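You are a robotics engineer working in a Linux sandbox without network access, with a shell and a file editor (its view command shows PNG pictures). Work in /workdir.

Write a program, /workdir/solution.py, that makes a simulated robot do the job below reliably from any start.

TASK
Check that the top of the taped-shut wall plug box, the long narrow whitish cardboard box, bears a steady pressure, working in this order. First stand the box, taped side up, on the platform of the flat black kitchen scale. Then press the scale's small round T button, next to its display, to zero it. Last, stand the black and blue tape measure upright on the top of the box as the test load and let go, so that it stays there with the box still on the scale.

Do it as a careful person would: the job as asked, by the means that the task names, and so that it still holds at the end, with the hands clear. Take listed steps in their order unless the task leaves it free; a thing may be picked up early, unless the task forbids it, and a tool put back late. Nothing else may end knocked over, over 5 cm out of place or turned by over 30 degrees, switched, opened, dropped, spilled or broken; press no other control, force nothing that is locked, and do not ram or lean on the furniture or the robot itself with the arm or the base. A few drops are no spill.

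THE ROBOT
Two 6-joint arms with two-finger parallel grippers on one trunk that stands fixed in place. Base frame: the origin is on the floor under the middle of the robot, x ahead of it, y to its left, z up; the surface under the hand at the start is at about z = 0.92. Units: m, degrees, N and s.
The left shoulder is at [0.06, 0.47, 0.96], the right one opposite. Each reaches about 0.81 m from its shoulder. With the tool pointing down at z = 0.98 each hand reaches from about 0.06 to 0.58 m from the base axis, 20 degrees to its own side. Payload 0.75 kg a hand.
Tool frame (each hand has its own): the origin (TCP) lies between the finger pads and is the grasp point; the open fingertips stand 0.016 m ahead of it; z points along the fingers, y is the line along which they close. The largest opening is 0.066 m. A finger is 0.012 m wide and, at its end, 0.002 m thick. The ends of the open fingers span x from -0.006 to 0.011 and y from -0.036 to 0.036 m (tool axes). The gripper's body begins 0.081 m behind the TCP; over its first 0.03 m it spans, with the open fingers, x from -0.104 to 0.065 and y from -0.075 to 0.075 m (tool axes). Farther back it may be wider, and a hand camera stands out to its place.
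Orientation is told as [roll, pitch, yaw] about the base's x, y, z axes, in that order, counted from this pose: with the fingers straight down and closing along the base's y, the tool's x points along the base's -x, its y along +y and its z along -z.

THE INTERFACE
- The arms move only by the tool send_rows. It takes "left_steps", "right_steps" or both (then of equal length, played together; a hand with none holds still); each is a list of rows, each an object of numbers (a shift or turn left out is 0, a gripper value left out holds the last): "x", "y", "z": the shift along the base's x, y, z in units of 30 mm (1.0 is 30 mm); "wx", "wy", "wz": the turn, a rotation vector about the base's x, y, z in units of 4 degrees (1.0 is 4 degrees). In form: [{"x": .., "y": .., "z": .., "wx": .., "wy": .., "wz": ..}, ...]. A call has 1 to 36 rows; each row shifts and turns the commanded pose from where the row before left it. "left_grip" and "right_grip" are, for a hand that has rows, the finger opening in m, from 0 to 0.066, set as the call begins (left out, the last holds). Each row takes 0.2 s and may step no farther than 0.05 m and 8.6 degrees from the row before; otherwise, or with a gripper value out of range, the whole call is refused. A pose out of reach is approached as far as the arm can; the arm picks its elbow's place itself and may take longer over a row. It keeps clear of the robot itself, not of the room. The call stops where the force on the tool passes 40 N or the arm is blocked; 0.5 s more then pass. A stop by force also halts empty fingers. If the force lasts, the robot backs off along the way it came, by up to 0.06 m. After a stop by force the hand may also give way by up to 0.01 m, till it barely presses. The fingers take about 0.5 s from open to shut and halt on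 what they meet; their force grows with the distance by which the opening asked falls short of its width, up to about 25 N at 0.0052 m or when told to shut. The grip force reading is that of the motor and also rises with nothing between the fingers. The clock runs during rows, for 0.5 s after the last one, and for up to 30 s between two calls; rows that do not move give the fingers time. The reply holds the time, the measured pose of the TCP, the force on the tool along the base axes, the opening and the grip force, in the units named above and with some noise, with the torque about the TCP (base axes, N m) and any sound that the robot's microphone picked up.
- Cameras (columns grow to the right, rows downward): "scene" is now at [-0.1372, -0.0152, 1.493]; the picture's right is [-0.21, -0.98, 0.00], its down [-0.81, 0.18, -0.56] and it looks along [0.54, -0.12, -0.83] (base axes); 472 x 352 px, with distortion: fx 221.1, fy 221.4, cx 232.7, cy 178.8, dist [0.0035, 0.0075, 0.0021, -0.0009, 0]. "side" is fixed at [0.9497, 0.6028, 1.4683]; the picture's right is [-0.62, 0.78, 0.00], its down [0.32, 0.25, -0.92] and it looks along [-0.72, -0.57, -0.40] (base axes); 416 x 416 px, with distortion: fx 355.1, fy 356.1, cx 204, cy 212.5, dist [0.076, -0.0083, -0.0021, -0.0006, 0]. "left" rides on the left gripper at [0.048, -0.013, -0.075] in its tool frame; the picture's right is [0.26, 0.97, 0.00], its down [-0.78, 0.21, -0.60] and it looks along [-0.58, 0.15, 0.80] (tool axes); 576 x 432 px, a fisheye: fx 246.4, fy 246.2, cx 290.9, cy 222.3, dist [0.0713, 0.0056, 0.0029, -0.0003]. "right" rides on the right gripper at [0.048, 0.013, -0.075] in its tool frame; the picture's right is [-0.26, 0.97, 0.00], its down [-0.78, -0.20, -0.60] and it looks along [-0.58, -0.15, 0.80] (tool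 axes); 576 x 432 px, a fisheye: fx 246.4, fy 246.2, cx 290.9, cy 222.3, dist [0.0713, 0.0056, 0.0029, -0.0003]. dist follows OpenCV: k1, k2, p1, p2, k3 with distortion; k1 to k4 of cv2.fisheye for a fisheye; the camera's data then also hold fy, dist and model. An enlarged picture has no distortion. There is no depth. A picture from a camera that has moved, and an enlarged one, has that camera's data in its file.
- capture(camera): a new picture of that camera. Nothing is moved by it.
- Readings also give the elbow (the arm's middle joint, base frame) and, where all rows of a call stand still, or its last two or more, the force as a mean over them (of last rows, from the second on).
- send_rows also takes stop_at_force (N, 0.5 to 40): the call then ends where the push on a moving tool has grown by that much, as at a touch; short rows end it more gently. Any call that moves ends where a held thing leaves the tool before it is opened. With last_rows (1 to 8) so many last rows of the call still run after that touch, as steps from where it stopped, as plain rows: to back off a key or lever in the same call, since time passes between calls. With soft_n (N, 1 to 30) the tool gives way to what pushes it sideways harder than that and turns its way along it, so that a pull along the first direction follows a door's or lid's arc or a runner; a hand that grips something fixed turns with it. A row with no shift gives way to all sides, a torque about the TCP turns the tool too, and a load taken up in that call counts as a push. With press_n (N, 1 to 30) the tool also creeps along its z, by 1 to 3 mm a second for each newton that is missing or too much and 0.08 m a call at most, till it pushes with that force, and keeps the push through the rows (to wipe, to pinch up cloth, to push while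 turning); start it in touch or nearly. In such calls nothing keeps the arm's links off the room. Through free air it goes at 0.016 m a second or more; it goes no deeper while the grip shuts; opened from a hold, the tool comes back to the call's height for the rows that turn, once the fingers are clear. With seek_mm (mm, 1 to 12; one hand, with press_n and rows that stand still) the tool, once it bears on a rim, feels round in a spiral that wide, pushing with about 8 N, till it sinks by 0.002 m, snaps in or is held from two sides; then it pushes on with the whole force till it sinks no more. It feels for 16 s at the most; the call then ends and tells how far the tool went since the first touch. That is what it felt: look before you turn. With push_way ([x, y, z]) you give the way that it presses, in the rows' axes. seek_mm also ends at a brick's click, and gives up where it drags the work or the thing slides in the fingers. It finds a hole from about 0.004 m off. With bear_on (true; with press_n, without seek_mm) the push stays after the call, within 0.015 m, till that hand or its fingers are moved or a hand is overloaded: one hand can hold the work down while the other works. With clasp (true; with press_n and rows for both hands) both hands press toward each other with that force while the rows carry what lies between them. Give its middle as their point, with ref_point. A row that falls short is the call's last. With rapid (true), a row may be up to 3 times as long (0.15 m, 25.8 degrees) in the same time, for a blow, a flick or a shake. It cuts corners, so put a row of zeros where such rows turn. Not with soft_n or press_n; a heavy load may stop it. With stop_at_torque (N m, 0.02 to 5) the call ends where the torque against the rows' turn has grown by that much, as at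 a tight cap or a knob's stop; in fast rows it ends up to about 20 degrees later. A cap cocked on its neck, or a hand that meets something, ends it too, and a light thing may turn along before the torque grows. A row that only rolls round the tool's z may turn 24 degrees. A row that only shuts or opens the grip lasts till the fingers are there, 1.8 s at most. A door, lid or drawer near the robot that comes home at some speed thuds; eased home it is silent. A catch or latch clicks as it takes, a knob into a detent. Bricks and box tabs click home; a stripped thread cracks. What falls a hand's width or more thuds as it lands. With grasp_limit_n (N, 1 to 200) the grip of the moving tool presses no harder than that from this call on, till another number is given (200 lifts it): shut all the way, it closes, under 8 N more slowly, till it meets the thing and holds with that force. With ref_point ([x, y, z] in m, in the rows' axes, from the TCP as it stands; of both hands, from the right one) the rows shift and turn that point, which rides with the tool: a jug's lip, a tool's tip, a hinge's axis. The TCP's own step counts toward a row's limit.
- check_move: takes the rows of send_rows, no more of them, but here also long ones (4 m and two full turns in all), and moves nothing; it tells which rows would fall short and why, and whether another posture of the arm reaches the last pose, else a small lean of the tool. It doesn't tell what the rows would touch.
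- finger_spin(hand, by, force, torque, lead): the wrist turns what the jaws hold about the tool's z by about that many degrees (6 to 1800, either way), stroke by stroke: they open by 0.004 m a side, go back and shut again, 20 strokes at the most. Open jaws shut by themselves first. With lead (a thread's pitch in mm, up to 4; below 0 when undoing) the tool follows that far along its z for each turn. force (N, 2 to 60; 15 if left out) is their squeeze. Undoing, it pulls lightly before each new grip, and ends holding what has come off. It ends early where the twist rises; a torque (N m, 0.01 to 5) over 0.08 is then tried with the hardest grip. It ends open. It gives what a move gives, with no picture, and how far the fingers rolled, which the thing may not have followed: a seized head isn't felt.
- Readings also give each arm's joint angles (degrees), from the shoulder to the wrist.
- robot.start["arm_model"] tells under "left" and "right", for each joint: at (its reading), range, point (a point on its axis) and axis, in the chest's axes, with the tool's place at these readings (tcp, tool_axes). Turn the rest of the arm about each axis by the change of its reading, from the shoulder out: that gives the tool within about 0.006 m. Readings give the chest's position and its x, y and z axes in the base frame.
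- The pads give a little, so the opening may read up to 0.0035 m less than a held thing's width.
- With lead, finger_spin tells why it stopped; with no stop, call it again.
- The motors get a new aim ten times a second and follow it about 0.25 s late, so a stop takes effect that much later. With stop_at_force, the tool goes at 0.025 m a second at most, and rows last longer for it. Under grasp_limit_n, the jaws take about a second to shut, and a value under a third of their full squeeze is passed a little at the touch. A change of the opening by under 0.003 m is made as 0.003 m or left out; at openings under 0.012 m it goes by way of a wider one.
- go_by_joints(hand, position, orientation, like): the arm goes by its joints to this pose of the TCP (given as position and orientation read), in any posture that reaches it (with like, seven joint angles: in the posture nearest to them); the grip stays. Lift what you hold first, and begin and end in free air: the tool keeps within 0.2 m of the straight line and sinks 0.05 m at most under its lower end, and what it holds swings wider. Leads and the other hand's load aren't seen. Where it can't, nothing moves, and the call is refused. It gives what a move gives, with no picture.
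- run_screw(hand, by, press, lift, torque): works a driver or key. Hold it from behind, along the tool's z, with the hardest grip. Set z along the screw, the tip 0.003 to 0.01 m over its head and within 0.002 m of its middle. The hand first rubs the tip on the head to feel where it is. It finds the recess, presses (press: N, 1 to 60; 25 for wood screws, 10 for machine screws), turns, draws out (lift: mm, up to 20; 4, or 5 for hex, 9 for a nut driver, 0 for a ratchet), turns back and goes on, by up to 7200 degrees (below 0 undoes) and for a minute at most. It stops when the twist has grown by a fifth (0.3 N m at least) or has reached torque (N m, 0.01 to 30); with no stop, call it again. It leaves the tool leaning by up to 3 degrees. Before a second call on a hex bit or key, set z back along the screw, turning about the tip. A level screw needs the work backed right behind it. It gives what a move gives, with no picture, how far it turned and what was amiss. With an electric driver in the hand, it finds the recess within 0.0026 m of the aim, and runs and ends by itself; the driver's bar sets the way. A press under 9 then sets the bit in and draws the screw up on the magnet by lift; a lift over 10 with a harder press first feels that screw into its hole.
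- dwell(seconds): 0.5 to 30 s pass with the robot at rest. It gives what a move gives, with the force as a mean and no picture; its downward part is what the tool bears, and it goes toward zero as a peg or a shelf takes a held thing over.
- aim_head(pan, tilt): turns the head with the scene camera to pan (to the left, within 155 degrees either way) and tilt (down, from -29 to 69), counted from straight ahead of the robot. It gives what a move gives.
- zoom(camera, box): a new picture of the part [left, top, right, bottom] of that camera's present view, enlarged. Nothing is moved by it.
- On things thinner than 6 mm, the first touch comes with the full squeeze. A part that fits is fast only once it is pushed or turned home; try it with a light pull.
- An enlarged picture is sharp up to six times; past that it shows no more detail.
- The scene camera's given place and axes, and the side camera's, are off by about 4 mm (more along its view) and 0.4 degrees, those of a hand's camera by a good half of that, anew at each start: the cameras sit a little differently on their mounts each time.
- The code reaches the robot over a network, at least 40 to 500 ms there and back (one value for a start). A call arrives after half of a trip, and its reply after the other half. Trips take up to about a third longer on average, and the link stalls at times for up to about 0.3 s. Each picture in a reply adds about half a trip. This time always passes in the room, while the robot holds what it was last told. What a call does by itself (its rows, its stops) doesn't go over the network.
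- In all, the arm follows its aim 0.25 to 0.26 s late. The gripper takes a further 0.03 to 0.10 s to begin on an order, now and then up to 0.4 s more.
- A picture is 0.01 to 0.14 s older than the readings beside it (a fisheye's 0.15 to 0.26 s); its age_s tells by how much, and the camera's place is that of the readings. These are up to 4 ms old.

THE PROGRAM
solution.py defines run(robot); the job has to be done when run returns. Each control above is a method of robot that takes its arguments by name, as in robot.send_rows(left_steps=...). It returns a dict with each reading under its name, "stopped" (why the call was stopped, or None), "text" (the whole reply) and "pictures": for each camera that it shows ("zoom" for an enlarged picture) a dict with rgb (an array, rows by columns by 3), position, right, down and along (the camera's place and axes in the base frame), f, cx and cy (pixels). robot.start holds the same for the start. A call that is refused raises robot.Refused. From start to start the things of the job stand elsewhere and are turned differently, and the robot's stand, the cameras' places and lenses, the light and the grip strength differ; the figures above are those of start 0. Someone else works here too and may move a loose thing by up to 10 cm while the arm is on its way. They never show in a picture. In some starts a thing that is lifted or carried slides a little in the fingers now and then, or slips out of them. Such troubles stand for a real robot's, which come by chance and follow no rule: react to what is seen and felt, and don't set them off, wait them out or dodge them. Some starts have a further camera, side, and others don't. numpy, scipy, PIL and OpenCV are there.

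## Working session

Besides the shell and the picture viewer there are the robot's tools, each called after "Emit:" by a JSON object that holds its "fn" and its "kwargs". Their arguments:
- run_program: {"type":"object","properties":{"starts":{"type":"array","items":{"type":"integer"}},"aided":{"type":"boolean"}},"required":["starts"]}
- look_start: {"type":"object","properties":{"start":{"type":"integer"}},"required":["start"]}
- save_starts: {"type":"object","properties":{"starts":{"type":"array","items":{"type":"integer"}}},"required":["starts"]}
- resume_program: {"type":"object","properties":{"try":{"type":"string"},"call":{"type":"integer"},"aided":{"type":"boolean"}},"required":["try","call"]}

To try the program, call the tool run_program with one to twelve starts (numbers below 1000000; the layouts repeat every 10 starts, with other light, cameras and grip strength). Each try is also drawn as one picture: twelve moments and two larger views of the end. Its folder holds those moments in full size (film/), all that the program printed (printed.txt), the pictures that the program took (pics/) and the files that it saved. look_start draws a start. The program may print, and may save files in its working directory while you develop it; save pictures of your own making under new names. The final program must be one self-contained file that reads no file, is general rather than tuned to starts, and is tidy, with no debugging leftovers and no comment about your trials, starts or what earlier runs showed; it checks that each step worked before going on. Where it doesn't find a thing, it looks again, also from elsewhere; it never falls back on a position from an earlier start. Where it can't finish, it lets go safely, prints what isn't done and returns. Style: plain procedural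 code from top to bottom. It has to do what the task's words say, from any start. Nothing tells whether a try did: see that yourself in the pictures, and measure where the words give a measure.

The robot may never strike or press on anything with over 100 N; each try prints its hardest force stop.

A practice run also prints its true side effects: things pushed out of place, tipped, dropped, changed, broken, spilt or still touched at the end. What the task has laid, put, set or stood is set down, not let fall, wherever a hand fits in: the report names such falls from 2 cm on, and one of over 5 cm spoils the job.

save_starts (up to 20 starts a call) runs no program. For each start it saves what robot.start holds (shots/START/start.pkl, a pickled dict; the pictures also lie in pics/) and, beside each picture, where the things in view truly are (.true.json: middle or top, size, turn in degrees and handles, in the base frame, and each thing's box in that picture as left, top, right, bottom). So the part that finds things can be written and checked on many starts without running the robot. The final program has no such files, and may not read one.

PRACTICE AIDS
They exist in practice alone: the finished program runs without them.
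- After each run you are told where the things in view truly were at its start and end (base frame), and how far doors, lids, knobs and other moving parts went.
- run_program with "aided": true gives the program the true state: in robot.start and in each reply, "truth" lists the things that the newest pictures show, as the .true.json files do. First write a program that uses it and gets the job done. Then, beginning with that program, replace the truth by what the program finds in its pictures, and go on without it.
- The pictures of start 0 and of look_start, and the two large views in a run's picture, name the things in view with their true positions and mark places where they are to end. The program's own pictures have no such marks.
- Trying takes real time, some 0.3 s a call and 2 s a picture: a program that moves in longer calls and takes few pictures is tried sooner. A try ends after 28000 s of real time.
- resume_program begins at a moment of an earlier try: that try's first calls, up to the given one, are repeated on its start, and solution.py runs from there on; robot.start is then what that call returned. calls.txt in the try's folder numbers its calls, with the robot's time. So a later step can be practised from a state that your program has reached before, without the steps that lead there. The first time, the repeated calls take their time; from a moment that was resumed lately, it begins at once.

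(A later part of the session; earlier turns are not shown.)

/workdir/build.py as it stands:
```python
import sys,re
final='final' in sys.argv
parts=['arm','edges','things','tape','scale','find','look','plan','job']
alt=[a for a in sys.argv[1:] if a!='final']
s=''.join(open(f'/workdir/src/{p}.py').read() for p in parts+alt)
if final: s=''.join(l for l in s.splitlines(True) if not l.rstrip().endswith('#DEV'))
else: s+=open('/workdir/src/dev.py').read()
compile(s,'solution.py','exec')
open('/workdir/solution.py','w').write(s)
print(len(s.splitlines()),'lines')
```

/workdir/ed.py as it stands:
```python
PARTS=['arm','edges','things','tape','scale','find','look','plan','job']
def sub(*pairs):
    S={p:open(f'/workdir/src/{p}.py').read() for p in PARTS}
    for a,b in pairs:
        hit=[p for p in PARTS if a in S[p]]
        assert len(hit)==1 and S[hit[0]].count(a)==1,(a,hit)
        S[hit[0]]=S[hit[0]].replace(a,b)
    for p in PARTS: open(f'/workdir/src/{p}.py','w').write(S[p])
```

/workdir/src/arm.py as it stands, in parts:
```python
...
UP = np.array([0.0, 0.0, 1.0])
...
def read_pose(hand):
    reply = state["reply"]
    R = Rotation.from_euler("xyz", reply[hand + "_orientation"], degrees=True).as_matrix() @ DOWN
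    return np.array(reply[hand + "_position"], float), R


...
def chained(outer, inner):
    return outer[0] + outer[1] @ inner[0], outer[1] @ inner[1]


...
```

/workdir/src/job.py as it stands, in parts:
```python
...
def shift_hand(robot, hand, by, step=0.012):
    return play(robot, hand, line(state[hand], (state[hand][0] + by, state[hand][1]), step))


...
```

Emit:
{"fn": "run_program", "kwargs": {"starts": [500,501,502,503,504,505,506,507,508,509,515,516], "aided": true}}

```text
start 500: the program ran to its end; ended at 240 s after 141 calls; force stops 0; side effects: none; picture: runs/019_start500/film.png
truly, at the start (base frame, m): wall plug box middle [0.335, 0.104, 0.965], turned 167.0 degrees; kitchen scale pan top [0.548, -0.1, 0.938], turned -90.0 degrees; kitchen scale tare button middle [0.444, -0.155, 0.939], slid to -0.0 (shut 0.0, open 0.002); tape measure middle [0.3, -0.288, 0.953], turned 4.0 degrees; kitchen scale middle [0.53, -0.1, 0.929], turned -90.0 degrees; right batten screw middle [0.584, 0.17, 0.975], slid to 0.0 (shut 0.0, open 0.022); screw batten middle [0.58, 0.28, 0.942], turned -88.0 degrees; dented board middle [0.59, -0.42, 0.929], turned -89.0 degrees
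truly, at the end (base frame, m): wall plug box middle [0.535, -0.089, 0.983], turned 130.0 degrees; kitchen scale pan top [0.548, -0.1, 0.938], turned -90.0 degrees; kitchen scale tare button middle [0.444, -0.155, 0.939], slid to -0.0 (shut 0.0, open 0.002); tape measure middle [0.537, -0.086, 1.061], turned 32.0 degrees; left batten screw middle [0.576, 0.39, 0.975], slid to 0.0 (shut 0.0, open 0.022); sanding block middle [0.55, -0.67, 0.936], turned -5.0 degrees; dented board middle [0.59, -0.42, 0.929], turned -89.0 degrees
truly, parts that move: kitchen scale tare button slides from 0 (shut) to 2 (open) mm: -0 at the start, -0 to 2 on the way, -0 at the end; right batten screw slides from 0 (shut) to 22 (open) mm: 0 at the start, 0 to 0 on the way, 0 at the end; driver bit turns from 0 (shut) to 360 (open) degrees: 0 at the start, 0 to 0 on the way, 0 at the end; left batten screw slides from 0 (shut) to 22 (open) mm: 0 at the start, 0 to 0 on the way, 0 at the end; middle batten screw slides from 0 (shut) to 22 (open) mm: 22 at the start, 22 to 22 on the way, 22 at the end
Done: the tape measure stands on the box on the zeroed scale.

start 501: the program ran to its end; ended at 235 s after 149 calls; force stops 0; side effects: none; picture: runs/019_start501/film.png
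truly, at the start (base frame, m): wall plug box middle [0.379, 0.318, 0.965], turned -15.0 degrees; kitchen scale pan top [0.548, 0.0, 0.938], turned -90.0 degrees; kitchen scale tare button middle [0.444, -0.055, 0.939], slid to -0.0 (shut 0.0, open 0.002); tape measure middle [0.419, -0.259, 0.953], turned 104.0 degrees; right batten screw middle [0.584, 0.27, 0.975], slid to 0.0 (shut 0.0, open 0.022); sanding block middle [0.55, -0.57, 0.936], turned -5.0 degrees; kitchen scale middle [0.53, 0.0, 0.929], turned -90.0 degrees; dented board middle [0.59, -0.32, 0.929], turned -89.0 degrees; screw batten middle [0.58, 0.38, 0.942], turned -88.0 degrees
truly, at the end (base frame, m): wall plug box middle [0.541, 0.005, 0.983], turned -48.0 degrees; kitchen scale pan top [0.548, 0.0, 0.938], turned -90.0 degrees; kitchen scale tare button middle [0.444, -0.055, 0.939], slid to -0.0 (shut 0.0, open 0.002); tape measure middle [0.536, 0.01, 1.061], turned 49.0 degrees; sanding block middle [0.55, -0.57, 0.936], turned -5.0 degrees; screw batten middle [0.58, 0.38, 0.942], turned -88.0 degrees; microwave power dial middle [0.577, -0.84, 1.114], turned to 180.0 degrees (shut 0.0, open 180.0)
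truly, parts that move: kitchen scale tare button slides from 0 (shut) to 2 (open) mm: -0 at the start, -0 to 2 on the way, -0 at the end; right batten screw slides from 0 (shut) to 22 (open) mm: 0 at the start, 0 to 0 on the way, 0 at the end; microwave power dial turns from 0 (shut) to 180 (open) degrees: 180 at the start, 180 to 180 on the way, 180 at the end; left batten screw slides from 0 (shut) to 22 (open) mm: 0 at the start, 0 to 0 on the way, 0 at the end; middle batten screw slides from 0 (shut) to 22 (open) mm: 22 at the start, 22 to 22 on the way, 22 at the end
Done: the tape measure stands on the box on the zeroed scale.

start 502: the program ran to its end; ended at 216 s after 147 calls; force stops 0; side effects: none; picture: runs/019_start502/film.png
truly, at the start (base frame, m): wall plug box middle [0.324, 0.254, 0.965], turned 26.0 degrees; kitchen scale pan top [0.548, 0.0, 0.938], turned -90.0 degrees; kitchen scale tare button middle [0.444, -0.055, 0.939], slid to -0.0 (shut 0.0, open 0.002); tape measure middle [0.352, -0.126, 0.953], turned 39.0 degrees; right batten screw middle [0.584, 0.27, 0.975], slid to 0.0 (shut 0.0, open 0.022); sanding block middle [0.55, -0.57, 0.936], turned -5.0 degrees; kitchen scale middle [0.53, 0.0, 0.929], turned -90.0 degrees; dented board middle [0.59, -0.32, 0.929], turned -89.0 degrees; screw batten middle [0.58, 0.38, 0.942], turned -88.0 degrees
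truly, at the end (base frame, m): wall plug box middle [0.539, 0.007, 0.983], turned -52.0 degrees; kitchen scale pan top [0.548, 0.0, 0.938], turned -90.0 degrees; kitchen scale tare button middle [0.444, -0.055, 0.939], slid to -0.0 (shut 0.0, open 0.002); tape measure middle [0.537, 0.007, 1.061], turned 38.0 degrees; sanding block middle [0.55, -0.57, 0.936], turned -5.0 degrees; screw batten middle [0.58, 0.38, 0.942], turned -88.0 degrees; microwave power dial middle [0.577, -0.84, 1.114], turned to 180.0 degrees (shut 0.0, open 180.0)
truly, parts that move: kitchen scale tare button slides from 0 (shut) to 2 (open) mm: -0 at the start, -0 to 2 on the way, -0 at the end; right batten screw slides from 0 (shut) to 22 (open) mm: 0 at the start, 0 to 0 on the way, 0 at the end; microwave power dial turns from 0 (shut) to 180 (open) degrees: 180 at the start, 180 to 180 on the way, 180 at the end; left batten screw slides from 0 (shut) to 22 (open) mm: 0 at the start, 0 to 0 on the way, 0 at the end; middle batten screw slides from 0 (shut) to 22 (open) mm: 22 at the start, 22 to 22 on the way, 22 at the end
Done: the tape measure stands on the box on the zeroed scale.

start 503: the program ran to its end; ended at 272 s after 146 calls; force stops 0; side effects: none; picture: runs/019_start503/film.png
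truly, at the start (base frame, m): wall plug box middle [0.449, 0.148, 0.965], turned -6.0 degrees; kitchen scale pan top [0.548, 0.0, 0.938], turned -90.0 degrees; kitchen scale tare button middle [0.444, -0.055, 0.939], slid to -0.0 (shut 0.0, open 0.002); tape measure middle [0.325, -0.235, 0.953], turned -38.0 degrees; kitchen scale middle [0.53, 0.0, 0.929], turned -90.0 degrees; left batten screw middle [0.576, 0.49, 0.975], slid to 0.0 (shut 0.0, open 0.022)
truly, at the end (base frame, m): wall plug box middle [0.539, 0.007, 0.983], turned -51.0 degrees; kitchen scale pan top [0.548, 0.0, 0.938], turned -90.0 degrees; kitchen scale tare button middle [0.444, -0.055, 0.939], slid to -0.0 (shut 0.0, open 0.002); tape measure middle [0.539, 0.004, 1.061], turned 39.0 degrees; left batten screw middle [0.576, 0.49, 0.975], slid to 0.0 (shut 0.0, open 0.022); sanding block middle [0.55, -0.57, 0.936], turned -5.0 degrees; screw batten middle [0.58, 0.38, 0.942], turned -88.0 degrees; microwave power dial middle [0.576, -0.841, 1.114], turned to 180.0 degrees (shut 0.0, open 180.0)
truly, parts that move: kitchen scale tare button slides from 0 (shut) to 2 (open) mm: -0 at the start, -0 to 2 on the way, -0 at the end; left batten screw slides from 0 (shut) to 22 (open) mm: 0 at the start, 0 to 0 on the way, 0 at the end; right batten screw slides from 0 (shut) to 22 (open) mm: 0 at the start, 0 to 0 on the way, 0 at the end; microwave power dial turns from 0 (shut) to 180 (open) degrees: 180 at the start, 180 to 180 on the way, 180 at the end; middle batten screw slides from 0 (shut) to 22 (open) mm: 22 at the start, 22 to 22 on the way, 22 at the end
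Done: the tape measure stands on the box on the zeroed scale.

start 504: the program ran to its end; ended at 210 s after 150 calls; force stops 0; side effects: none; picture: runs/019_start504/film.png
truly, at the start (base frame, m): wall plug box middle [0.301, 0.195, 0.965], turned -56.0 degrees; kitchen scale pan top [0.548, 0.0, 0.938], turned -90.0 degrees; kitchen scale tare button middle [0.444, -0.055, 0.939], slid to -0.0 (shut 0.0, open 0.002); tape measure middle [0.307, -0.214, 0.953], turned 178.0 degrees; sanding block middle [0.55, -0.57, 0.936], turned -5.0 degrees; kitchen scale middle [0.53, 0.0, 0.929], turned -90.0 degrees; dented board middle [0.59, -0.32, 0.929], turned -89.0 degrees; right batten screw middle [0.584, 0.27, 0.975], slid to 0.0 (shut 0.0, open 0.022); decorator sponge middle [0.65, -0.65, 0.94]
truly, at the end (base frame, m): wall plug box middle [0.541, 0.009, 0.983], turned -51.0 degrees; kitchen scale pan top [0.548, 0.0, 0.938], turned -90.0 degrees; kitchen scale tare button middle [0.444, -0.055, 0.939], slid to -0.0 (shut 0.0, open 0.002); tape measure middle [0.548, 0.011, 1.061], turned -139.0 degrees; sanding block middle [0.55, -0.57, 0.936], turned -5.0 degrees; screw batten middle [0.58, 0.38, 0.942], turned -88.0 degrees; microwave power dial middle [0.577, -0.84, 1.114], turned to 180.0 degrees (shut 0.0, open 180.0); dented board middle [0.59, -0.32, 0.929], turned -89.0 degrees
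truly, parts that move: kitchen scale tare button slides from 0 (shut) to 2 (open) mm: -0 at the start, -0 to 2 on the way, -0 at the end; right batten screw slides from 0 (shut) to 22 (open) mm: 0 at the start, 0 to 0 on the way, 0 at the end; microwave power dial turns from 0 (shut) to 180 (open) degrees: 180 at the start, 180 to 180 on the way, 180 at the end; middle batten screw slides from 0 (shut) to 22 (open) mm: 22 at the start, 22 to 22 on the way, 22 at the end; left batten screw slides from 0 (shut) to 22 (open) mm: 0 at the start, 0 to 0 on the way, 0 at the end
Done: the tape measure stands on the box on the zeroed scale.

start 505: the program ran to its end; ended at 367 s after 211 calls; force stops 0; side effects: none; picture: runs/019_start505/film.png
truly, at the start (base frame, m): wall plug box middle [0.295, 0.211, 0.965], turned -118.0 degrees; kitchen scale pan top [0.548, 0.1, 0.938], turned -90.0 degrees; kitchen scale tare button middle [0.444, 0.045, 0.939], slid to -0.0 (shut 0.0, open 0.002); tape measure middle [0.332, -0.11, 0.953], turned 178.0 degrees; sanding block middle [0.55, -0.47, 0.936], turned -5.0 degrees; right batten screw middle [0.584, 0.37, 0.975], slid to 0.0 (shut 0.0, open 0.022); kitchen scale middle [0.53, 0.1, 0.929], turned -90.0 degrees; screw batten middle [0.58, 0.48, 0.942], turned -88.0 degrees; microwave timer dial middle [0.577, -0.74, 1.017], turned to -0.0 degrees (shut 0.0, open 300.0); decorator sponge middle [0.65, -0.55, 0.94]; dented board middle [0.59, -0.22, 0.929], turned -89.0 degrees
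truly, at the end (base frame, m): wall plug box middle [0.542, 0.107, 0.983], turned -50.0 degrees; kitchen scale pan top [0.548, 0.1, 0.938], turned -90.0 degrees; kitchen scale tare button middle [0.444, 0.045, 0.939], slid to -0.0 (shut 0.0, open 0.002); tape measure middle [0.547, 0.112, 1.061], turned 140.0 degrees; sanding block middle [0.55, -0.47, 0.936], turned -5.0 degrees; microwave power dial middle [0.577, -0.74, 1.114], turned to 180.0 degrees (shut 0.0, open 180.0); screw batten middle [0.58, 0.48, 0.942], turned -88.0 degrees; microwave timer dial middle [0.577, -0.74, 1.017], turned to -0.0 degrees (shut 0.0, open 300.0)
truly, parts that move: kitchen scale tare button slides from 0 (shut) to 2 (open) mm: -0 at the start, -0 to 2 on the way, -0 at the end; right batten screw slides from 0 (shut) to 22 (open) mm: 0 at the start, 0 to 0 on the way, 0 at the end; microwave timer dial turns from 0 (shut) to 300 (open) degrees: -0 at the start, -0 to -0 on the way, -0 at the end; microwave power dial turns from 0 (shut) to 180 (open) degrees: 180 at the start, 180 to 180 on the way, 180 at the end; left batten screw slides from 0 (shut) to 22 (open) mm: 0 at the start, 0 to 0 on the way, 0 at the end; middle batten screw slides from 0 (shut) to 22 (open) mm: 22 at the start, 22 to 22 on the way, 22 at the end
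Done: the tape measure stands on the box on the zeroed scale.

start 506: the program ran to its end; ended at 303 s after 206 calls; force stops 0; side effects: none; picture: runs/019_start506/film.png
truly, at the start (base frame, m): wall plug box middle [0.496, 0.339, 0.965], turned -96.0 degrees; kitchen scale pan top [0.598, 0.05, 0.938], turned -90.0 degrees; kitchen scale tare button middle [0.494, -0.005, 0.939], slid to -0.0 (shut 0.0, open 0.002); tape measure middle [0.415, -0.211, 0.953], turned -7.0 degrees; sanding block middle [0.6, -0.52, 0.936], turned -5.0 degrees; kitchen scale middle [0.58, 0.05, 0.929], turned -90.0 degrees; right batten screw middle [0.634, 0.32, 0.975], slid to 0.0 (shut 0.0, open 0.022)
truly, at the end (base frame, m): wall plug box middle [0.59, 0.056, 0.983], turned -48.0 degrees; kitchen scale pan top [0.598, 0.05, 0.938], turned -90.0 degrees; kitchen scale tare button middle [0.494, -0.005, 0.939], slid to -0.0 (shut 0.0, open 0.002); tape measure middle [0.593, 0.06, 1.061], turned -39.0 degrees; sanding block middle [0.6, -0.52, 0.936], turned -5.0 degrees; middle batten screw middle [0.63, 0.43, 0.953], slid to 0.022 (shut 0.0, open 0.022); screw batten middle [0.63, 0.43, 0.942], turned -88.0 degrees
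truly, parts that move: kitchen scale tare button slides from 0 (shut) to 2 (open) mm: -0 at the start, -0 to 2 on the way, -0 at the end; right batten screw slides from 0 (shut) to 22 (open) mm: 0 at the start, 0 to 0 on the way, 0 at the end; middle batten screw slides from 0 (shut) to 22 (open) mm: 22 at the start, 22 to 22 on the way, 22 at the end; microwave power dial turns from 0 (shut) to 180 (open) degrees: 180 at the start, 180 to 180 on the way, 180 at the end; left batten screw slides from 0 (shut) to 22 (open) mm: 0 at the start, 0 to 0 on the way, 0 at the end; driver bit turns from 0 (shut) to 360 (open) degrees: 0 at the start, 0 to 0 on the way, 0 at the end; cordless screwdriver trigger slides from 0 (shut) to 8 (open) mm: -0 at the start, -0 to -0 on the way, -0 at the end; driver direction switch turns from -10 (shut) to 10 (open) degrees: -10 at the start, -10 to -10 on the way, -10 at the end
Done: the tape measure stands on the box on the zeroed scale.

start 507: the program ran to its end; ended at 405 s after 254 calls; force stops 0; side effects: none; picture: runs/019_start507/film.png
truly, at the start (base frame, m): wall plug box middle [0.333, 0.248, 0.965], turned 109.0 degrees; kitchen scale pan top [0.548, 0.0, 0.938], turned -90.0 degrees; kitchen scale tare button middle [0.444, -0.055, 0.939], slid to -0.0 (shut 0.0, open 0.002); tape measure middle [0.434, -0.291, 0.953], turned -55.0 degrees; right batten screw middle [0.584, 0.27, 0.975], slid to 0.0 (shut 0.0, open 0.022); kitchen scale middle [0.53, 0.0, 0.929], turned -90.0 degrees; screw batten middle [0.58, 0.38, 0.942], turned -88.0 degrees; dented board middle [0.59, -0.32, 0.929], turned -89.0 degrees
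truly, at the end (base frame, m): wall plug box middle [0.535, 0.007, 0.983], turned 128.0 degrees; kitchen scale pan top [0.548, 0.0, 0.938], turned -90.0 degrees; kitchen scale tare button middle [0.444, -0.055, 0.939], slid to -0.0 (shut 0.0, open 0.002); tape measure middle [0.532, 0.002, 1.061], turned 39.0 degrees; sanding block middle [0.55, -0.57, 0.936], turned -5.0 degrees; screw batten middle [0.58, 0.38, 0.942], turned -88.0 degrees; microwave power dial middle [0.577, -0.84, 1.114], turned to 180.0 degrees (shut 0.0, open 180.0); dented board middle [0.59, -0.32, 0.929], turned -89.0 degrees
truly, parts that move: kitchen scale tare button slides from 0 (shut) to 2 (open) mm: -0 at the start, -0 to 2 on the way, -0 at the end; right batten screw slides from 0 (shut) to 22 (open) mm: 0 at the start, 0 to 0 on the way, 0 at the end; middle batten screw slides from 0 (shut) to 22 (open) mm: 22 at the start, 22 to 22 on the way, 22 at the end; microwave power dial turns from 0 (shut) to 180 (open) degrees: 180 at the start, 180 to 180 on the way, 180 at the end; left batten screw slides from 0 (shut) to 22 (open) mm: 0 at the start, 0 to 0 on the way, 0 at the end
Done: the tape measure stands on the box on the zeroed scale.

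start 508: the program ran to its end; ended at 367 s after 209 calls; force stops 0; side effects: none; picture: runs/019_start508/film.png
truly, at the start (base frame, m): wall plug box middle [0.377, 0.143, 0.965], turned -178.0 degrees; kitchen scale pan top [0.548, -0.1, 0.938], turned -90.0 degrees; kitchen scale tare button middle [0.444, -0.155, 0.939], slid to -0.0 (shut 0.0, open 0.002); tape measure middle [0.439, -0.293, 0.953], turned -122.0 degrees; left batten screw middle [0.576, 0.39, 0.975], slid to 0.0 (shut 0.0, open 0.022); kitchen scale middle [0.53, -0.1, 0.929], turned -90.0 degrees; screw batten middle [0.58, 0.28, 0.942], turned -88.0 degrees; driver bit middle [0.715, 0.51, 1.134], turned to 0.0 degrees (shut 0.0, open 360.0)
truly, at the end (base frame, m): wall plug box middle [0.546, -0.113, 0.983], turned -105.0 degrees; kitchen scale pan top [0.548, -0.1, 0.938], turned -90.0 degrees; kitchen scale tare button middle [0.444, -0.155, 0.939], slid to -0.0 (shut 0.0, open 0.002); tape measure middle [0.546, -0.112, 1.061], turned -150.0 degrees; sanding block middle [0.55, -0.67, 0.936], turned -5.0 degrees; dented board middle [0.59, -0.42, 0.929], turned -89.0 degrees; driver bit middle [0.715, 0.51, 1.134], turned to 0.0 degrees (shut 0.0, open 360.0)
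truly, parts that move: kitchen scale tare button slides from 0 (shut) to 2 (open) mm: -0 at the start, -0 to 2 on the way, -0 at the end; left batten screw slides from 0 (shut) to 22 (open) mm: 0 at the start, 0 to 0 on the way, 0 at the end; driver bit turns from 0 (shut) to 360 (open) degrees: 0 at the start, 0 to 0 on the way, 0 at the end; middle batten screw slides from 0 (shut) to 22 (open) mm: 22 at the start, 22 to 22 on the way, 22 at the end; right batten screw slides from 0 (shut) to 22 (open) mm: 0 at the start, 0 to 0 on the way, 0 at the end
Done: the tape measure stands on the box on the zeroed scale.

start 509: the program ran to its end; ended at 298 s after 178 calls; force stops 0; side effects: none; picture: runs/019_start509/film.png
truly, at the start (base frame, m): wall plug box middle [0.303, 0.226, 0.965], turned -109.0 degrees; kitchen scale pan top [0.548, 0.0, 0.938], turned -90.0 degrees; kitchen scale tare button middle [0.444, -0.055, 0.939], slid to -0.0 (shut 0.0, open 0.002); tape measure middle [0.358, -0.282, 0.953], turned -40.0 degrees; right batten screw middle [0.584, 0.27, 0.975], slid to 0.0 (shut 0.0, open 0.022); kitchen scale middle [0.53, 0.0, 0.929], turned -90.0 degrees; screw batten middle [0.58, 0.38, 0.942], turned -88.0 degrees
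truly, at the end (base frame, m): wall plug box middle [0.539, 0.006, 0.983], turned -50.0 degrees; kitchen scale pan top [0.548, 0.0, 0.938], turned -90.0 degrees; kitchen scale tare button middle [0.444, -0.055, 0.939], slid to -0.0 (shut 0.0, open 0.002); tape measure middle [0.543, 0.006, 1.061], turned 39.0 degrees; sanding block middle [0.55, -0.57, 0.936], turned -5.0 degrees; screw batten middle [0.58, 0.38, 0.942], turned -88.0 degrees; microwave power dial middle [0.576, -0.841, 1.114], turned to 180.0 degrees (shut 0.0, open 180.0)
truly, parts that move: kitchen scale tare button slides from 0 (shut) to 2 (open) mm: -0 at the start, -0 to 2 on the way, -0 at the end; right batten screw slides from 0 (shut) to 22 (open) mm: 0 at the start, 0 to 0 on the way, 0 at the end; left batten screw slides from 0 (shut) to 22 (open) mm: 0 at the start, 0 to 0 on the way, 0 at the end; microwave power dial turns from 0 (shut) to 180 (open) degrees: 180 at the start, 180 to 180 on the way, 180 at the end
Done: the tape measure stands on the box on the zeroed scale.

start 515: the program ran to its end; ended at 409 s after 259 calls; force stops 0; side effects: none; picture: runs/019_start515/film.png
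truly, at the start (base frame, m): wall plug box middle [0.295, 0.211, 0.965], turned -118.0 degrees; kitchen scale pan top [0.548, 0.1, 0.938], turned -90.0 degrees; kitchen scale tare button middle [0.444, 0.045, 0.939], slid to -0.0 (shut 0.0, open 0.002); tape measure middle [0.332, -0.11, 0.953], turned 178.0 degrees; sanding block middle [0.55, -0.47, 0.936], turned -5.0 degrees; kitchen scale middle [0.53, 0.1, 0.929], turned -90.0 degrees; microwave power dial middle [0.577, -0.74, 1.114], turned to 180.0 degrees (shut 0.0, open 180.0); right batten screw middle [0.584, 0.37, 0.975], slid to 0.0 (shut 0.0, open 0.022); microwave timer dial middle [0.577, -0.74, 1.017], turned to -0.0 degrees (shut 0.0, open 300.0); decorator sponge middle [0.65, -0.55, 0.94]; dented board middle [0.59, -0.22, 0.929], turned -89.0 degrees
truly, at the end (base frame, m): wall plug box middle [0.544, 0.107, 0.983], turned -50.0 degrees; kitchen scale pan top [0.548, 0.1, 0.938], turned -90.0 degrees; kitchen scale tare button middle [0.444, 0.045, 0.939], slid to -0.0 (shut 0.0, open 0.002); tape measure middle [0.545, 0.113, 1.061], turned 139.0 degrees; sanding block middle [0.55, -0.47, 0.936], turned -5.0 degrees; microwave power dial middle [0.577, -0.74, 1.114], turned to 180.0 degrees (shut 0.0, open 180.0); screw batten middle [0.58, 0.48, 0.942], turned -88.0 degrees; right batten screw middle [0.584, 0.37, 0.975], slid to 0.0 (shut 0.0, open 0.022); microwave timer dial middle [0.577, -0.74, 1.017], turned to -0.0 degrees (shut 0.0, open 300.0)
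truly, parts that move: kitchen scale tare button slides from 0 (shut) to 2 (open) mm: -0 at the start, -0 to 2 on the way, -0 at the end; microwave power dial turns from 0 (shut) to 180 (open) degrees: 180 at the start, 180 to 180 on the way, 180 at the end; right batten screw slides from 0 (shut) to 22 (open) mm: 0 at the start, 0 to 0 on the way, 0 at the end; microwave timer dial turns from 0 (shut) to 300 (open) degrees: -0 at the start, -0 to -0 on the way, -0 at the end; left batten screw slides from 0 (shut) to 22 (open) mm: 0 at the start, 0 to 0 on the way, 0 at the end; middle batten screw slides from 0 (shut) to 22 (open) mm: 22 at the start, 22 to 22 on the way, 22 at the end
Done: the tape measure stands on the box on the zeroed scale.

start 516: the program ran to its end; ended at 355 s after 203 calls; force stops 0; side effects: none; picture: runs/019_start516/film.png
truly, at the start (base frame, m): wall plug box middle [0.496, 0.339, 0.965], turned -96.0 degrees; kitchen scale pan top [0.598, 0.05, 0.938], turned -90.0 degrees; kitchen scale tare button middle [0.494, -0.005, 0.939], slid to -0.0 (shut 0.0, open 0.002); tape measure middle [0.415, -0.211, 0.953], turned -7.0 degrees; sanding block middle [0.6, -0.52, 0.936], turned -5.0 degrees
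truly, at the end (base frame, m): wall plug box middle [0.585, 0.057, 0.983], turned -49.0 degrees; kitchen scale pan top [0.598, 0.05, 0.938], turned -90.0 degrees; kitchen scale tare button middle [0.494, -0.005, 0.939], slid to -0.0 (shut 0.0, open 0.002); tape measure middle [0.587, 0.061, 1.061], turned -39.0 degrees; left batten screw middle [0.626, 0.54, 0.975], slid to 0.0 (shut 0.0, open 0.022); sanding block middle [0.6, -0.52, 0.936], turned -5.0 degrees; screw batten middle [0.63, 0.43, 0.942], turned -88.0 degrees
truly, parts that move: kitchen scale tare button slides from 0 (shut) to 2 (open) mm: -0 at the start, -0 to 2 on the way, -0 at the end; left batten screw slides from 0 (shut) to 22 (open) mm: 0 at the start, 0 to 0 on the way, 0 at the end; middle batten screw slides from 0 (shut) to 22 (open) mm: 22 at the start, 22 to 22 on the way, 22 at the end; right batten screw slides from 0 (shut) to 22 (open) mm: 0 at the start, 0 to 0 on the way, 0 at the end; driver bit turns from 0 (shut) to 360 (open) degrees: 0 at the start, 0 to 0 on the way, 0 at the end; cordless screwdriver trigger slides from 0 (shut) to 8 (open) mm: -0 at the start, -0 to -0 on the way, -0 at the end; driver direction switch turns from -10 (shut) to 10 (open) degrees: -10 at the start, -10 to -10 on the way, -10 at the end; microwave power dial turns from 0 (shut) to 180 (open) degrees: 180 at the start, 180 to 180 on the way, 180 at the end
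Done: the tape measure stands on the box on the zeroed scale.
```

```bash
cd /workdir && cp -r src src_019 && python3 odd.py '019_*' 8
```

```text
== 019_start500 |zBl|lP|zTr|l scale=0.98 box=0.90 tape=0.96 fing=0.74 hbox=0.88 held=0.78 hscale=0.77 htape=0.95 seat=0.94
    34 held <[.3761 .0721 1.0227] [-2.9 -7.9 128.8]> [.98] T[.375 .071 1.025] yaw 129.0 tilt 9 z [.965 1.085]
    37 held <[.4097 .0391 1.0233] [-3.3 -8.7 128.7]> [.97] T[.408 .038 1.027] yaw 129.0 tilt 10 z [.965 1.089]
    40 held <[.4454 .0066 1.0238] [-2.5 -9.1 129.2]> [.96] T[.442 .006 1.028] yaw 130.0 tilt 10 z [.965 1.09]
    43 held <[.4747 -.0271 1.0281] [-2.5 -9.0 129.6]> [.93] T[.472 -.027 1.032] yaw 130.0 tilt 10 z [.969 1.094]
    46 held <[.51 -.0574 1.0245] [-2.9 -9.2 129.9]> [.95] T[.506 -.057 1.028] yaw 130.0 tilt 10 z [.966 1.091]
    49 held <[.5466 -.0881 1.0244] [-2.8 -9.0 130.1]> [.99] T[.54 -.087 1.03] yaw 131.0 tilt 10 z [.967 1.093]
    53 held <[.5432 -.0898 .9938] [-2.4 -8.9 130.0]> [.98] T[.536 -.089 1.001] yaw 131.0 tilt 10 z [.938 1.063]
== 019_start501 |zBl|lP|zTr|l scale=0.99 box=0.91 tape=0.96 fing=0.75 hbox=0.86 held=0.90 hscale=0.92 htape=0.94 seat=0.96
== 019_start502 |zBl|lP|zTr|l scale=1.00 box=0.91 tape=0.96 fing=0.76 hbox=0.96 held=0.90 hscale=0.91 htape=0.95 seat=0.96
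== 019_start503 |zBl|lP|zTr|l scale=1.00 box=0.78 tape=0.96 fing=0.78 hbox=0.87 held=0.88 hscale=0.82 htape=0.96 seat=0.93
== 019_start504 |zBl|lP|zTr|l scale=0.99 box=0.93 tape=0.98 fing=0.79 hbox=0.99 held=0.90 hscale=0.91 htape=0.94 seat=0.97
== 019_start505 |zBl|lP|zTr|zTl|l scale=0.81 box=0.91 tape=0.96 fing=0.78 hbox=0.96 held=0.81 hscale=1.00 htape=0.95 seat=0.97
== 019_start506 |zBl|lP|zTr|zTl|l scale=0.91 box=0.79 tape=0.96 fing=0.73 hbox=0.83 held=0.84 hscale=0.92 htape=0.92 seat=0.86
== 019_start507 |zBl|lBl|lBl|zBl|lP|zTr|l scale=0.98 box=0.03 tape=0.97 fing=0.69 hbox=0.82 held=0.92 hscale=0.95 htape=0.96 seat=0.95
    43 STOP stopped in row 1 (left hand): the held thing left the tool; the c
    43 carried <[.394 .161 1.0492] [-176.4 47.4 132.5]> 0 T[.409 .141 .976] yaw 133.0 tilt 7 z [.92 1.033]
    49 box <[.5171 .0376 .9742] [-.0 -.1 131.9]> .1417
    49 box <[.5113 .0522 .9745] [3.8 2.9 134.9]> .2417
    50 box <[.416 .1439 .9706] [.2 1.2 136.1]> .7417
    76 box <[.5626 .0334 .9872] [-.0 -.0 133.5]> .03333
    76 box <[.5614 .0328 .9893] [2.1 1.1 135.8]> .04167
    106 box <[.5469 -.0298 .9847] [.0 .1 126.8]> .08333
== 019_start508 |zBl|zBr|lP|zTr|l scale=0.97 box=0.83 tape=0.99 fing=0.77 hbox=0.69 held=0.87 hscale=0.85 htape=0.96 seat=0.98
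    70 hand sees box <[.2937 .0069 .9633] [-.3 -1.8 .0]> .6933 T[.295 .006 .965] yaw -179.0 tilt 0 z [.92 1.01]
    86 held <[.3114 .0046 1.0352] [-.9 8.3 .9]> [.7 .88] T[.295 .008 1.056] yaw -179.0 tilt 1 z [1.01 1.102]
== 019_start509 |zBl|lP|zTr|zTr|l scale=0.98 box=0.91 tape=0.00 fing=0.79 hbox=0.99 held=0.89 hscale=0.89 htape=0.96 seat=0.94
    121 STOP stopped in row 8 (right hand): the held thing left the tool; the 
    121 carried <[.3605 -.2815 1.0171] [-169.8 60.0 157.1]> 0 T[.37 -.284 .953] yaw -40.0 tilt 1 z [.92 .987]
    129 tape <[.5799 -.0178 1.0552] [-.2 .1 .2]> 0
    129 tape <[.6312 -.0391 1.0739] [-.0 .1 -1.6]> .2942
== 019_start515 |zBl|lP|zTr|zTl|zTl|zTl|l scale=0.79 box=0.88 tape=0.00 fing=0.74 hbox=0.93 held=0.88 hscale=0.95 htape=0.94 seat=0.94
    171 STOP stopped in row 3 (left hand): the held thing left the tool; the c
    171 carried <[.3256 .0125 1.0071] [179.5 45.2 179.5]> 0 T[.324 .004 .953] yaw 177.0 tilt 1 z [.92 .987]
    179 tape <[.5611 .0358 1.0623] [.2 .1 -17.4]> 0
    179 tape <[.6153 .0334 1.0772] [-.2 .2 4.1]> .2932
    203 STOP stopped in row 6 (left hand): the held thing left the tool; the c
    203 carried <[.346 .0286 1.0327] [-179.1 45.6 170.2]> 0 T[.341 .01 .953] yaw 164.0 tilt 1 z [.92 .987]
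    211 tape <[.6126 .0699 1.07] [-.1 -.0 6.9]> .19
    211 tape <[.681 .0396 1.0767] [.2 -.0 5.0]> .3477
== 019_start516 |zBl|lP|zTr|zTl|l scale=0.95 box=0.79 tape=0.95 fing=0.76 hbox=0.84 held=0.82 hscale=0.91 htape=0.92 seat=0.91
```

```bash
cd /workdir && grep -v ' in \| off\|fingers\| tape <\|down\|hand sees' runs/019_start507/log.txt | sed -n '4,42p' | sed 's/TRUE /T/g; s/, / /g; s/\b0\./\./g' | cut -c1-150; echo; grep 'plan\|ROUND\|left T' runs/019_start508/log.txt | sed 's/TRUE /T/g; s/, / /g; s/\b0\./\./g' | cut -c1-150
```

```text
[11 10.2] plan box left <[.032 -.0 .023] [180.0 45.0 -.0]> <[.55 .0138 .983] [.0 .0 129.9]>
[31 54.0] grip .0589 14.4 <[.0319 .0 .0211] [-176.1 47.0 2.8]> T[.33 .247 .965] yaw 110.0 tilt 0 z [.92 1.01]
[33 56.5] carried <[.3231 .2778 1.0312] [-176.1 46.7 112.4]> .0589 T[.33 .247 1.004] yaw 108.0 tilt 0 z [.958 1.049]
[34 56.5] held <[.3391 .2521 .9966] [-2.6 -.2 108.6]> [.98] T[.331 .247 1.004] yaw 108.0 tilt 0 z [.958 1.05]
[36 61.3] carried <[.362 .1912 1.051] [-176.2 47.5 132.5]> .0589 T[.381 .164 1.027] yaw 128.0 tilt 3 z [.977 1.077]
[37 61.3] held <[.3901 .1685 1.0194] [-2.7 1.5 128.8]> [.99] T[.381 .164 1.027] yaw 128.0 tilt 3 z [.977 1.076]
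[40 65.9] carried <[.3938 .1629 1.047] [-176.6 47.1 132.4]> .0602 T[.408 .139 .978] yaw 130.0 tilt 6 z [.922 1.033]
[41 65.9] held <[.4138 .1434 .9699] [-2.7 6.5 132.1]> [.99] T[.409 .142 .976] yaw 133.0 tilt 7 z [.92 1.033]
[43 68.6] carried <[.394 .161 1.0492] [-176.4 47.4 132.5]> 0 T[.409 .141 .976] yaw 133.0 tilt 7 z [.92 1.033]
[46 77.5] left T[.409 .141 .976] yaw 133.0 tilt 7 z [.92 1.033]
[49 77.5] box <[.5171 .0376 .9742] [-.0 -.1 131.9]> .1417
[49 77.5] box <[.5113 .0522 .9745] [3.8 2.9 134.9]> .2417
[50 77.5] box <[.416 .1439 .9706] [.2 1.2 136.1]> .7417
[53 77.5] ROUND load T[.409 .141 .976] yaw 133.0 tilt 7 z [.92 1.033] T[.434 -.291 .953] yaw -55.0 tilt 1 z [.92 .987]
[53 77.5] plan box left <[.032 -.0 .023] [180.0 40.0 -.0]> <[.55 .0138 .983] [.0 .0 129.9]>
[73 119.5] left T[.39 .158 .975] yaw 136.0 tilt 6 z [.92 1.03]
[76 119.5] box <[.5626 .0334 .9872] [-.0 -.0 133.5]> .03333
[76 119.5] box <[.5614 .0328 .9893] [2.1 1.1 135.8]> .04167
[77 119.5] box <[.3978 .1607 .9692] [.3 1.1 139.1]> .7833
[80 119.5] ROUND load T[.39 .158 .975] yaw 136.0 tilt 6 z [.92 1.03] T[.434 -.291 .953] yaw -55.0 tilt 1 z [.92 .987]
[80 119.5] plan box left <[.032 -.0 .023] [180.0 40.0 -.0]> <[.55 .0138 .983] [.0 .0 129.9]>
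[103 167.8] left T[.364 .166 .965] yaw 142.0 tilt 0 z [.92 1.01]
[106 167.8] box <[.5469 -.0298 .9847] [.0 .1 126.8]> .08333
[106 167.8] box <[.5516 -.0327 .988] [.6 -6.2 119.3]> .15
[107 167.8] box <[.3728 .1709 .9566] [-.7 -.1 141.6]> 1
[110 167.8] ROUND zero T[.364 .166 .965] yaw 142.0 tilt 0 z [.92 1.01] T[.434 -.291 .953] yaw -55.0 tilt 1 z [.92 .987]
[110 167.8] plan box left <[.032 -.0 .023] [180.0 40.0 -.0]> <[.55 .0138 .983] [.0 .0 129.9]>
[130 208.5] grip .0587 14.9 <[.0326 .0 .0223] [-175.6 40.2 3.0]> T[.362 .164 .965] yaw 142.0 tilt 0 z [.92 1.01]
[132 211.4] carried <[.3378 .1863 1.026] [-175.4 39.9 144.7]> .0587 T[.363 .163 1.005] yaw 140.0 tilt 1 z [.958 1.051]
[133 211.4] held <[.3726 .1675 .9967] [-1.3 .4 140.4]> [.99] T[.363 .163 1.005] yaw 140.0 tilt 1 z [.959 1.051]
[135 215.8] carried <[.357 .1974 1.0499] [-175.9 41.3 132.6]> .0587 T[.377 .17 1.027] yaw 129.0 tilt 1 z [.981 1.074]
[136 215.8] held <[.3864 .1744 1.0199] [-1.7 .2 129.0]> [1.0] T[.378 .17 1.026] yaw 129.0 tilt 1 z [.98 1.073]
[138 219.3] carried <[.3901 .1646 1.0401] [-175.7 39.9 132.7]> .0587 T[.41 .137 1.017] yaw 129.0 tilt 1 z [.971 1.063]
[139 219.3] held <[.4198 .1413 1.0093] [-1.2 -1.0 128.8]> [1.0] T[.41 .136 1.017] yaw 129.0 tilt 1 z [.971 1.063]
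[141 223.1] carried <[.4218 .132 1.045] [-175.6 39.8 132.8]> .0587 T[.442 .104 1.021] yaw 129.0 tilt 1 z [.975 1.068]
[142 223.1] held <[.4516 .1084 1.0132] [-1.3 -1.3 128.9]> [.99] T[.441 .104 1.018] yaw 128.0 tilt 6 z [.963 1.074]
[144 226.8] carried <[.4555 .1019 1.0463] [-175.6 40.3 133.2]> .0586 T[.475 .074 1.02] yaw 129.0 tilt 6 z [.965 1.074]
[145 226.8] held <[.4868 .079 1.0099] [-.9 -5.2 128.0]> [.92] T[.475 .074 1.02] yaw 129.0 tilt 6 z [.965 1.075]
[147 230.6] carried <[.4855 .0688 1.0561] [-175.5 40.0 132.9]> .0586 T[.505 .041 1.03] yaw 128.0 tilt 6 z [.974 1.085]

[11 7.5] ROUND zero T[.377 .143 .965] yaw -178.0 tilt 0 z [.92 1.01] T[.439 -.293 .953] yaw -122.0 tilt 1 z [.92 .987]
[11 7.5] plan box left <[-.032 .0 .023] [180.0 25.0 180.0]> <[.31 .0 .965] [.0 .0 .0]>
[54 91.5] left T[.295 .006 .965] yaw -179.0 tilt 0 z [.92 1.01]
[60 91.5] ROUND zero T[.295 .006 .965] yaw -179.0 tilt 0 z [.92 1.01] T[.439 -.293 .953] yaw -122.0 tilt 1 z [.92 .987]
[60 91.5] plan box right <[-.032 .0 .023] [180.0 45.0 180.0]> <[.5598 -.1179 .983] [.0 .0 75.1]>
[125 216.7] left T[.546 -.113 .983] yaw -105.0 tilt 0 z [.938 1.028]
[131 216.7] ROUND load T[.546 -.113 .983] yaw -105.0 tilt 0 z [.938 1.028] T[.439 -.293 .953] yaw -122.0 tilt 1 z [.92 .987]
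[160 275.6] ROUND zero T[.546 -.113 .983] yaw -105.0 tilt 0 z [.938 1.028] T[.439 -.293 .953] yaw -122.0 tilt 1 z [.92 .987]
[160 275.6] plan tape right <[.004 -.0 .01] [180.0 45.0 -.0]> <[.5579 -.1166 1.0615] [.0 .0 -150.0]>
[203 360.3] left T[.546 -.112 1.061] yaw -150.0 tilt 1 z [1.027 1.095]
[209 360.3] ROUND load T[.546 -.113 .983] yaw -105.0 tilt 0 z [.938 1.028] T[.546 -.112 1.061] yaw -150.0 tilt 1 z [1.027 1.095]
```

```bash
cd /workdir && awk -F'[][ ]' '$2>=54 && $2<=103' runs/019_start507/log.txt | grep -v 'fingers\| tape <\|] box <\|ROUND' | sed 's/TRUE /T/g; s/, / /g; s/\b0\./\./g; s/ z \[.*//' | cut -c1-130
```

```text
[57 93.8] hand sees box <[.4062 .1399 .9789] [6.3 5.8 135.1]> 1 T[.409 .141 .976] yaw 133.0 tilt 7
[57 93.8] off [7.3 7.3 22.4]
[60 98.2] hand sees box <[.4069 .1412 .9797] [6.8 5.9 135.0]> 1 T[.409 .141 .976] yaw 133.0 tilt 7
[60 98.2] off [-.7 -2.1 .1]
[63 102.2] hand sees box <[.4074 .1418 .9796] [7.2 5.9 135.1]> .9474 T[.409 .141 .976] yaw 133.0 tilt 7
[63 102.2] off [-1.8 -2.9 -11.0]
[66 105.8] hand sees box <[.408 .1421 .9799] [7.2 5.9 135.2]> .9241 T[.409 .141 .976] yaw 133.0 tilt 7
[66 105.8] off [-1.0 -.2 1.0]
[67 108.1] in [.6 -.6 -1.7] T[.409 .141 .976] yaw 133.0 tilt 7
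[68 109.1] in [1.9 .4 -7.4] T[.411 .141 .976] yaw 133.0 tilt 7
[69 110.2] in [2.7 .3 -16.0] T[.413 .139 .976] yaw 133.0 tilt 7
[70 111.3] in [2.8 .1 -15.0] T[.413 .139 .975] yaw 133.0 tilt 7
[73 119.5] left T[.39 .158 .975] yaw 136.0 tilt 6
[80 119.5] plan box left <[.032 -.0 .023] [180.0 40.0 -.0]> <[.55 .0138 .983] [.0 .0 129.9]>
[84 135.9] hand sees box <[.3868 .1563 .9768] [6.1 4.9 138.6]> 1 T[.39 .158 .975] yaw 136.0 tilt 6
[84 135.9] off [9.1 7.7 19.0]
[87 140.7] hand sees box <[.388 .1578 .9773] [6.4 4.9 138.6]> .9625 T[.39 .158 .975] yaw 136.0 tilt 6
[87 140.7] off [-1.2 -2.3 .1]
[90 145.3] hand sees box <[.3886 .1587 .9771] [6.4 4.9 138.7]> .987 T[.39 .158 .975] yaw 136.0 tilt 6
[90 145.3] off [-2.5 -2.7 -9.7]
[93 149.5] hand sees box <[.3906 .1585 .9766] [6.6 5.7 138.2]> .85 T[.39 .158 .975] yaw 136.0 tilt 6
[93 149.5] off [-2.0 -1.5 2.1]
[96 153.4] hand sees box <[.3907 .1585 .9768] [6.4 5.7 138.2]> .8228 T[.39 .158 .975] yaw 136.0 tilt 6
[96 153.4] off [-.5 .4 .4]
[97 156.5] in [1.6 -.3 -3.5] T[.39 .158 .975] yaw 136.0 tilt 6
[98 157.6] in [2.5 2.1 -7.8] T[.392 .158 .975] yaw 136.0 tilt 7
[99 158.7] in [2.7 3.1 -15.7] T[.394 .157 .975] yaw 137.0 tilt 8
[100 159.7] in [2.9 2.1 -15.2] T[.394 .156 .974] yaw 137.0 tilt 8
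[103 167.8] left T[.364 .166 .965] yaw 142.0 tilt 0
```

```bash
cd /workdir && python3 - <<'E'
from ed import sub
sub(('''    p, R = chained(thing, hold)
    return p - back * np.cross(R[:, 1], UP) + up * UP, R
''','''    (p, R), above = chained(thing, hold), thing[1][:, 2]
    return p - back * np.cross(R[:, 1], above) + up * above, R
'''),
('''                break
        else:
            return None
    p, R = read_pose(hand)
''','''                break
        else:
            shift_hand(robot, hand, 0.04 * UP)
            return None
    p, R = read_pose(hand)
'''))
E
python3 build.py && sed -n '/^def take/,/^def held_box/p' src/job.py && python3 - <<'E'
import glob,re,numpy as np
# lateral shift of the box caused by the approach, against the roll the hand camera saw
for d in sorted(glob.glob('/workdir/runs/01[689]_*')):
    L=open(d+'/log.txt').read().splitlines(); 
    for i,l in enumerate(L):
        if re.search(r'\] grip 0\.05',l):
            s=[x for x in L[:i] if 'hand sees box' in x][-1]
            roll=eval(re.search(r'\] (\[.*?\])>',s).group(1))[0]
            p0=np.array(eval(re.search(r'TRUE (\[.*?\])',s).group(1))); yaw=float(re.search(r'yaw ([-\d.]+)',s).group(1))
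            n=np.array([-np.sin(np.radians(yaw)),np.cos(np.radians(yaw)),0])
            p1=np.array(eval(re.search(r'TRUE (\[.*?\])',L[i-1]).group(1))); p2=np.array(eval(re.search(r'TRUE (\[.*?\])',l).group(1)))
            print(d[-8:].strip('_startt'),f'{roll:+.0f}:{(p1-p0)@n*1e3:+.0f}/{(p2-p0)@n*1e3:+.0f}',end=' | ')
E
```

```text
1100 lines
def take(robot, hand, kind, pose, hold):
    """Home in on the thing with the hand's camera and grip it; gives the hold as it came out, or None."""
    play(robot, hand, swing(hand, state[hand], standoff(pose, hold, 0.04, 0.15)))
    looks = LOOKS[kind]
    for count, (back, up) in enumerate(looks + looks[-1:] * 5):
        nudge(robot, hand, standoff(pose, hold, back, up))
        pose = seen_from_hand(robot, hand, kind, pose, NARROW if count else WIDE)
        if pose is None:
            return None
        aside = (standoff(pose, hold, back, up)[0] - read_pose(hand)[0]) @ pose[1][:, 1]
        dev("off", (standoff(pose, hold, back, up)[0] - read_pose(hand)[0]) @ pose[1] * 1e3)  #DEV
        if count >= len(looks) - 1 and abs(aside) < (0.0012 if kind == "box" else 0.003):
            break
    for share in (0.8, 0.62, 0.42, 0.2, 0, 0):
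        goal = standoff(pose, hold, share * back, share * up)
        for _ in range(2):
            nudge(robot, hand, goal)
            dev("in", (goal[0] - read_pose(hand)[0]) @ pose[1] * 1e3, true(kind))  #DEV
            if read_pose(hand)[0][2] - goal[0][2] < 0.008:
                break
        else:
            shift_hand(robot, hand, 0.04 * UP)
            return None
    p, R = read_pose(hand)
    hold = (p - pose[0]) @ pose[1] * [1, 0, 1], turn("z", -yaw_of(pose)) @ R
    grip(robot, hand, 0.0, 7, grasp_limit_n=SQUEEZE[kind])
    dev("grip", state["reply"][hand + "_grip_width"], state["reply"][hand + "_grasp_force"], hold, true(kind))  #DEV
    return hold if holding(hand, kind) else None


def held_box(robot, hand, hold):
100 +0:+0/+0 | 410 +0:+0/+0 | 411 -1:+0/+0 | 412 -2:+0/-1 | 413 -0:+0/+1 | 414 +1:+0/-1 | 414 +1:+0/+0 | 415 +2:+0/-2 | 416 -1:+0/+1 | 417 +3:+0/+2 | 418 -1:+0/+1 | 419 +1:+0/-1 | 420 +0:+0/+1 | 28 -1:+0/+0 | 8_start3 -0:+0/+1 | 8_start3 -0:+0/+1 | 34 +1:+0/+0 | 410 +0:+0/+1 | 418 -2:+0/+1 | 419 +1:+0/-1 | 64 +4:+0/-1 | 500 +0:+0/+1 | 501 -1:+0/+0 | 502 -2:+0/-1 | 503 +1:+0/+0 | 504 +2:+0/-1 | 505 +2:+0/-2 | 506 -1:+0/+0 | 507 +2:+0/+3 | 507 +3:+0/+3 | 508 -2:+0/+1 | 508 +0:+0/-1 | 509 +1:+0/-2 | 515 +2:+0/-1 | 516 -1:+0/+1 | 
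```

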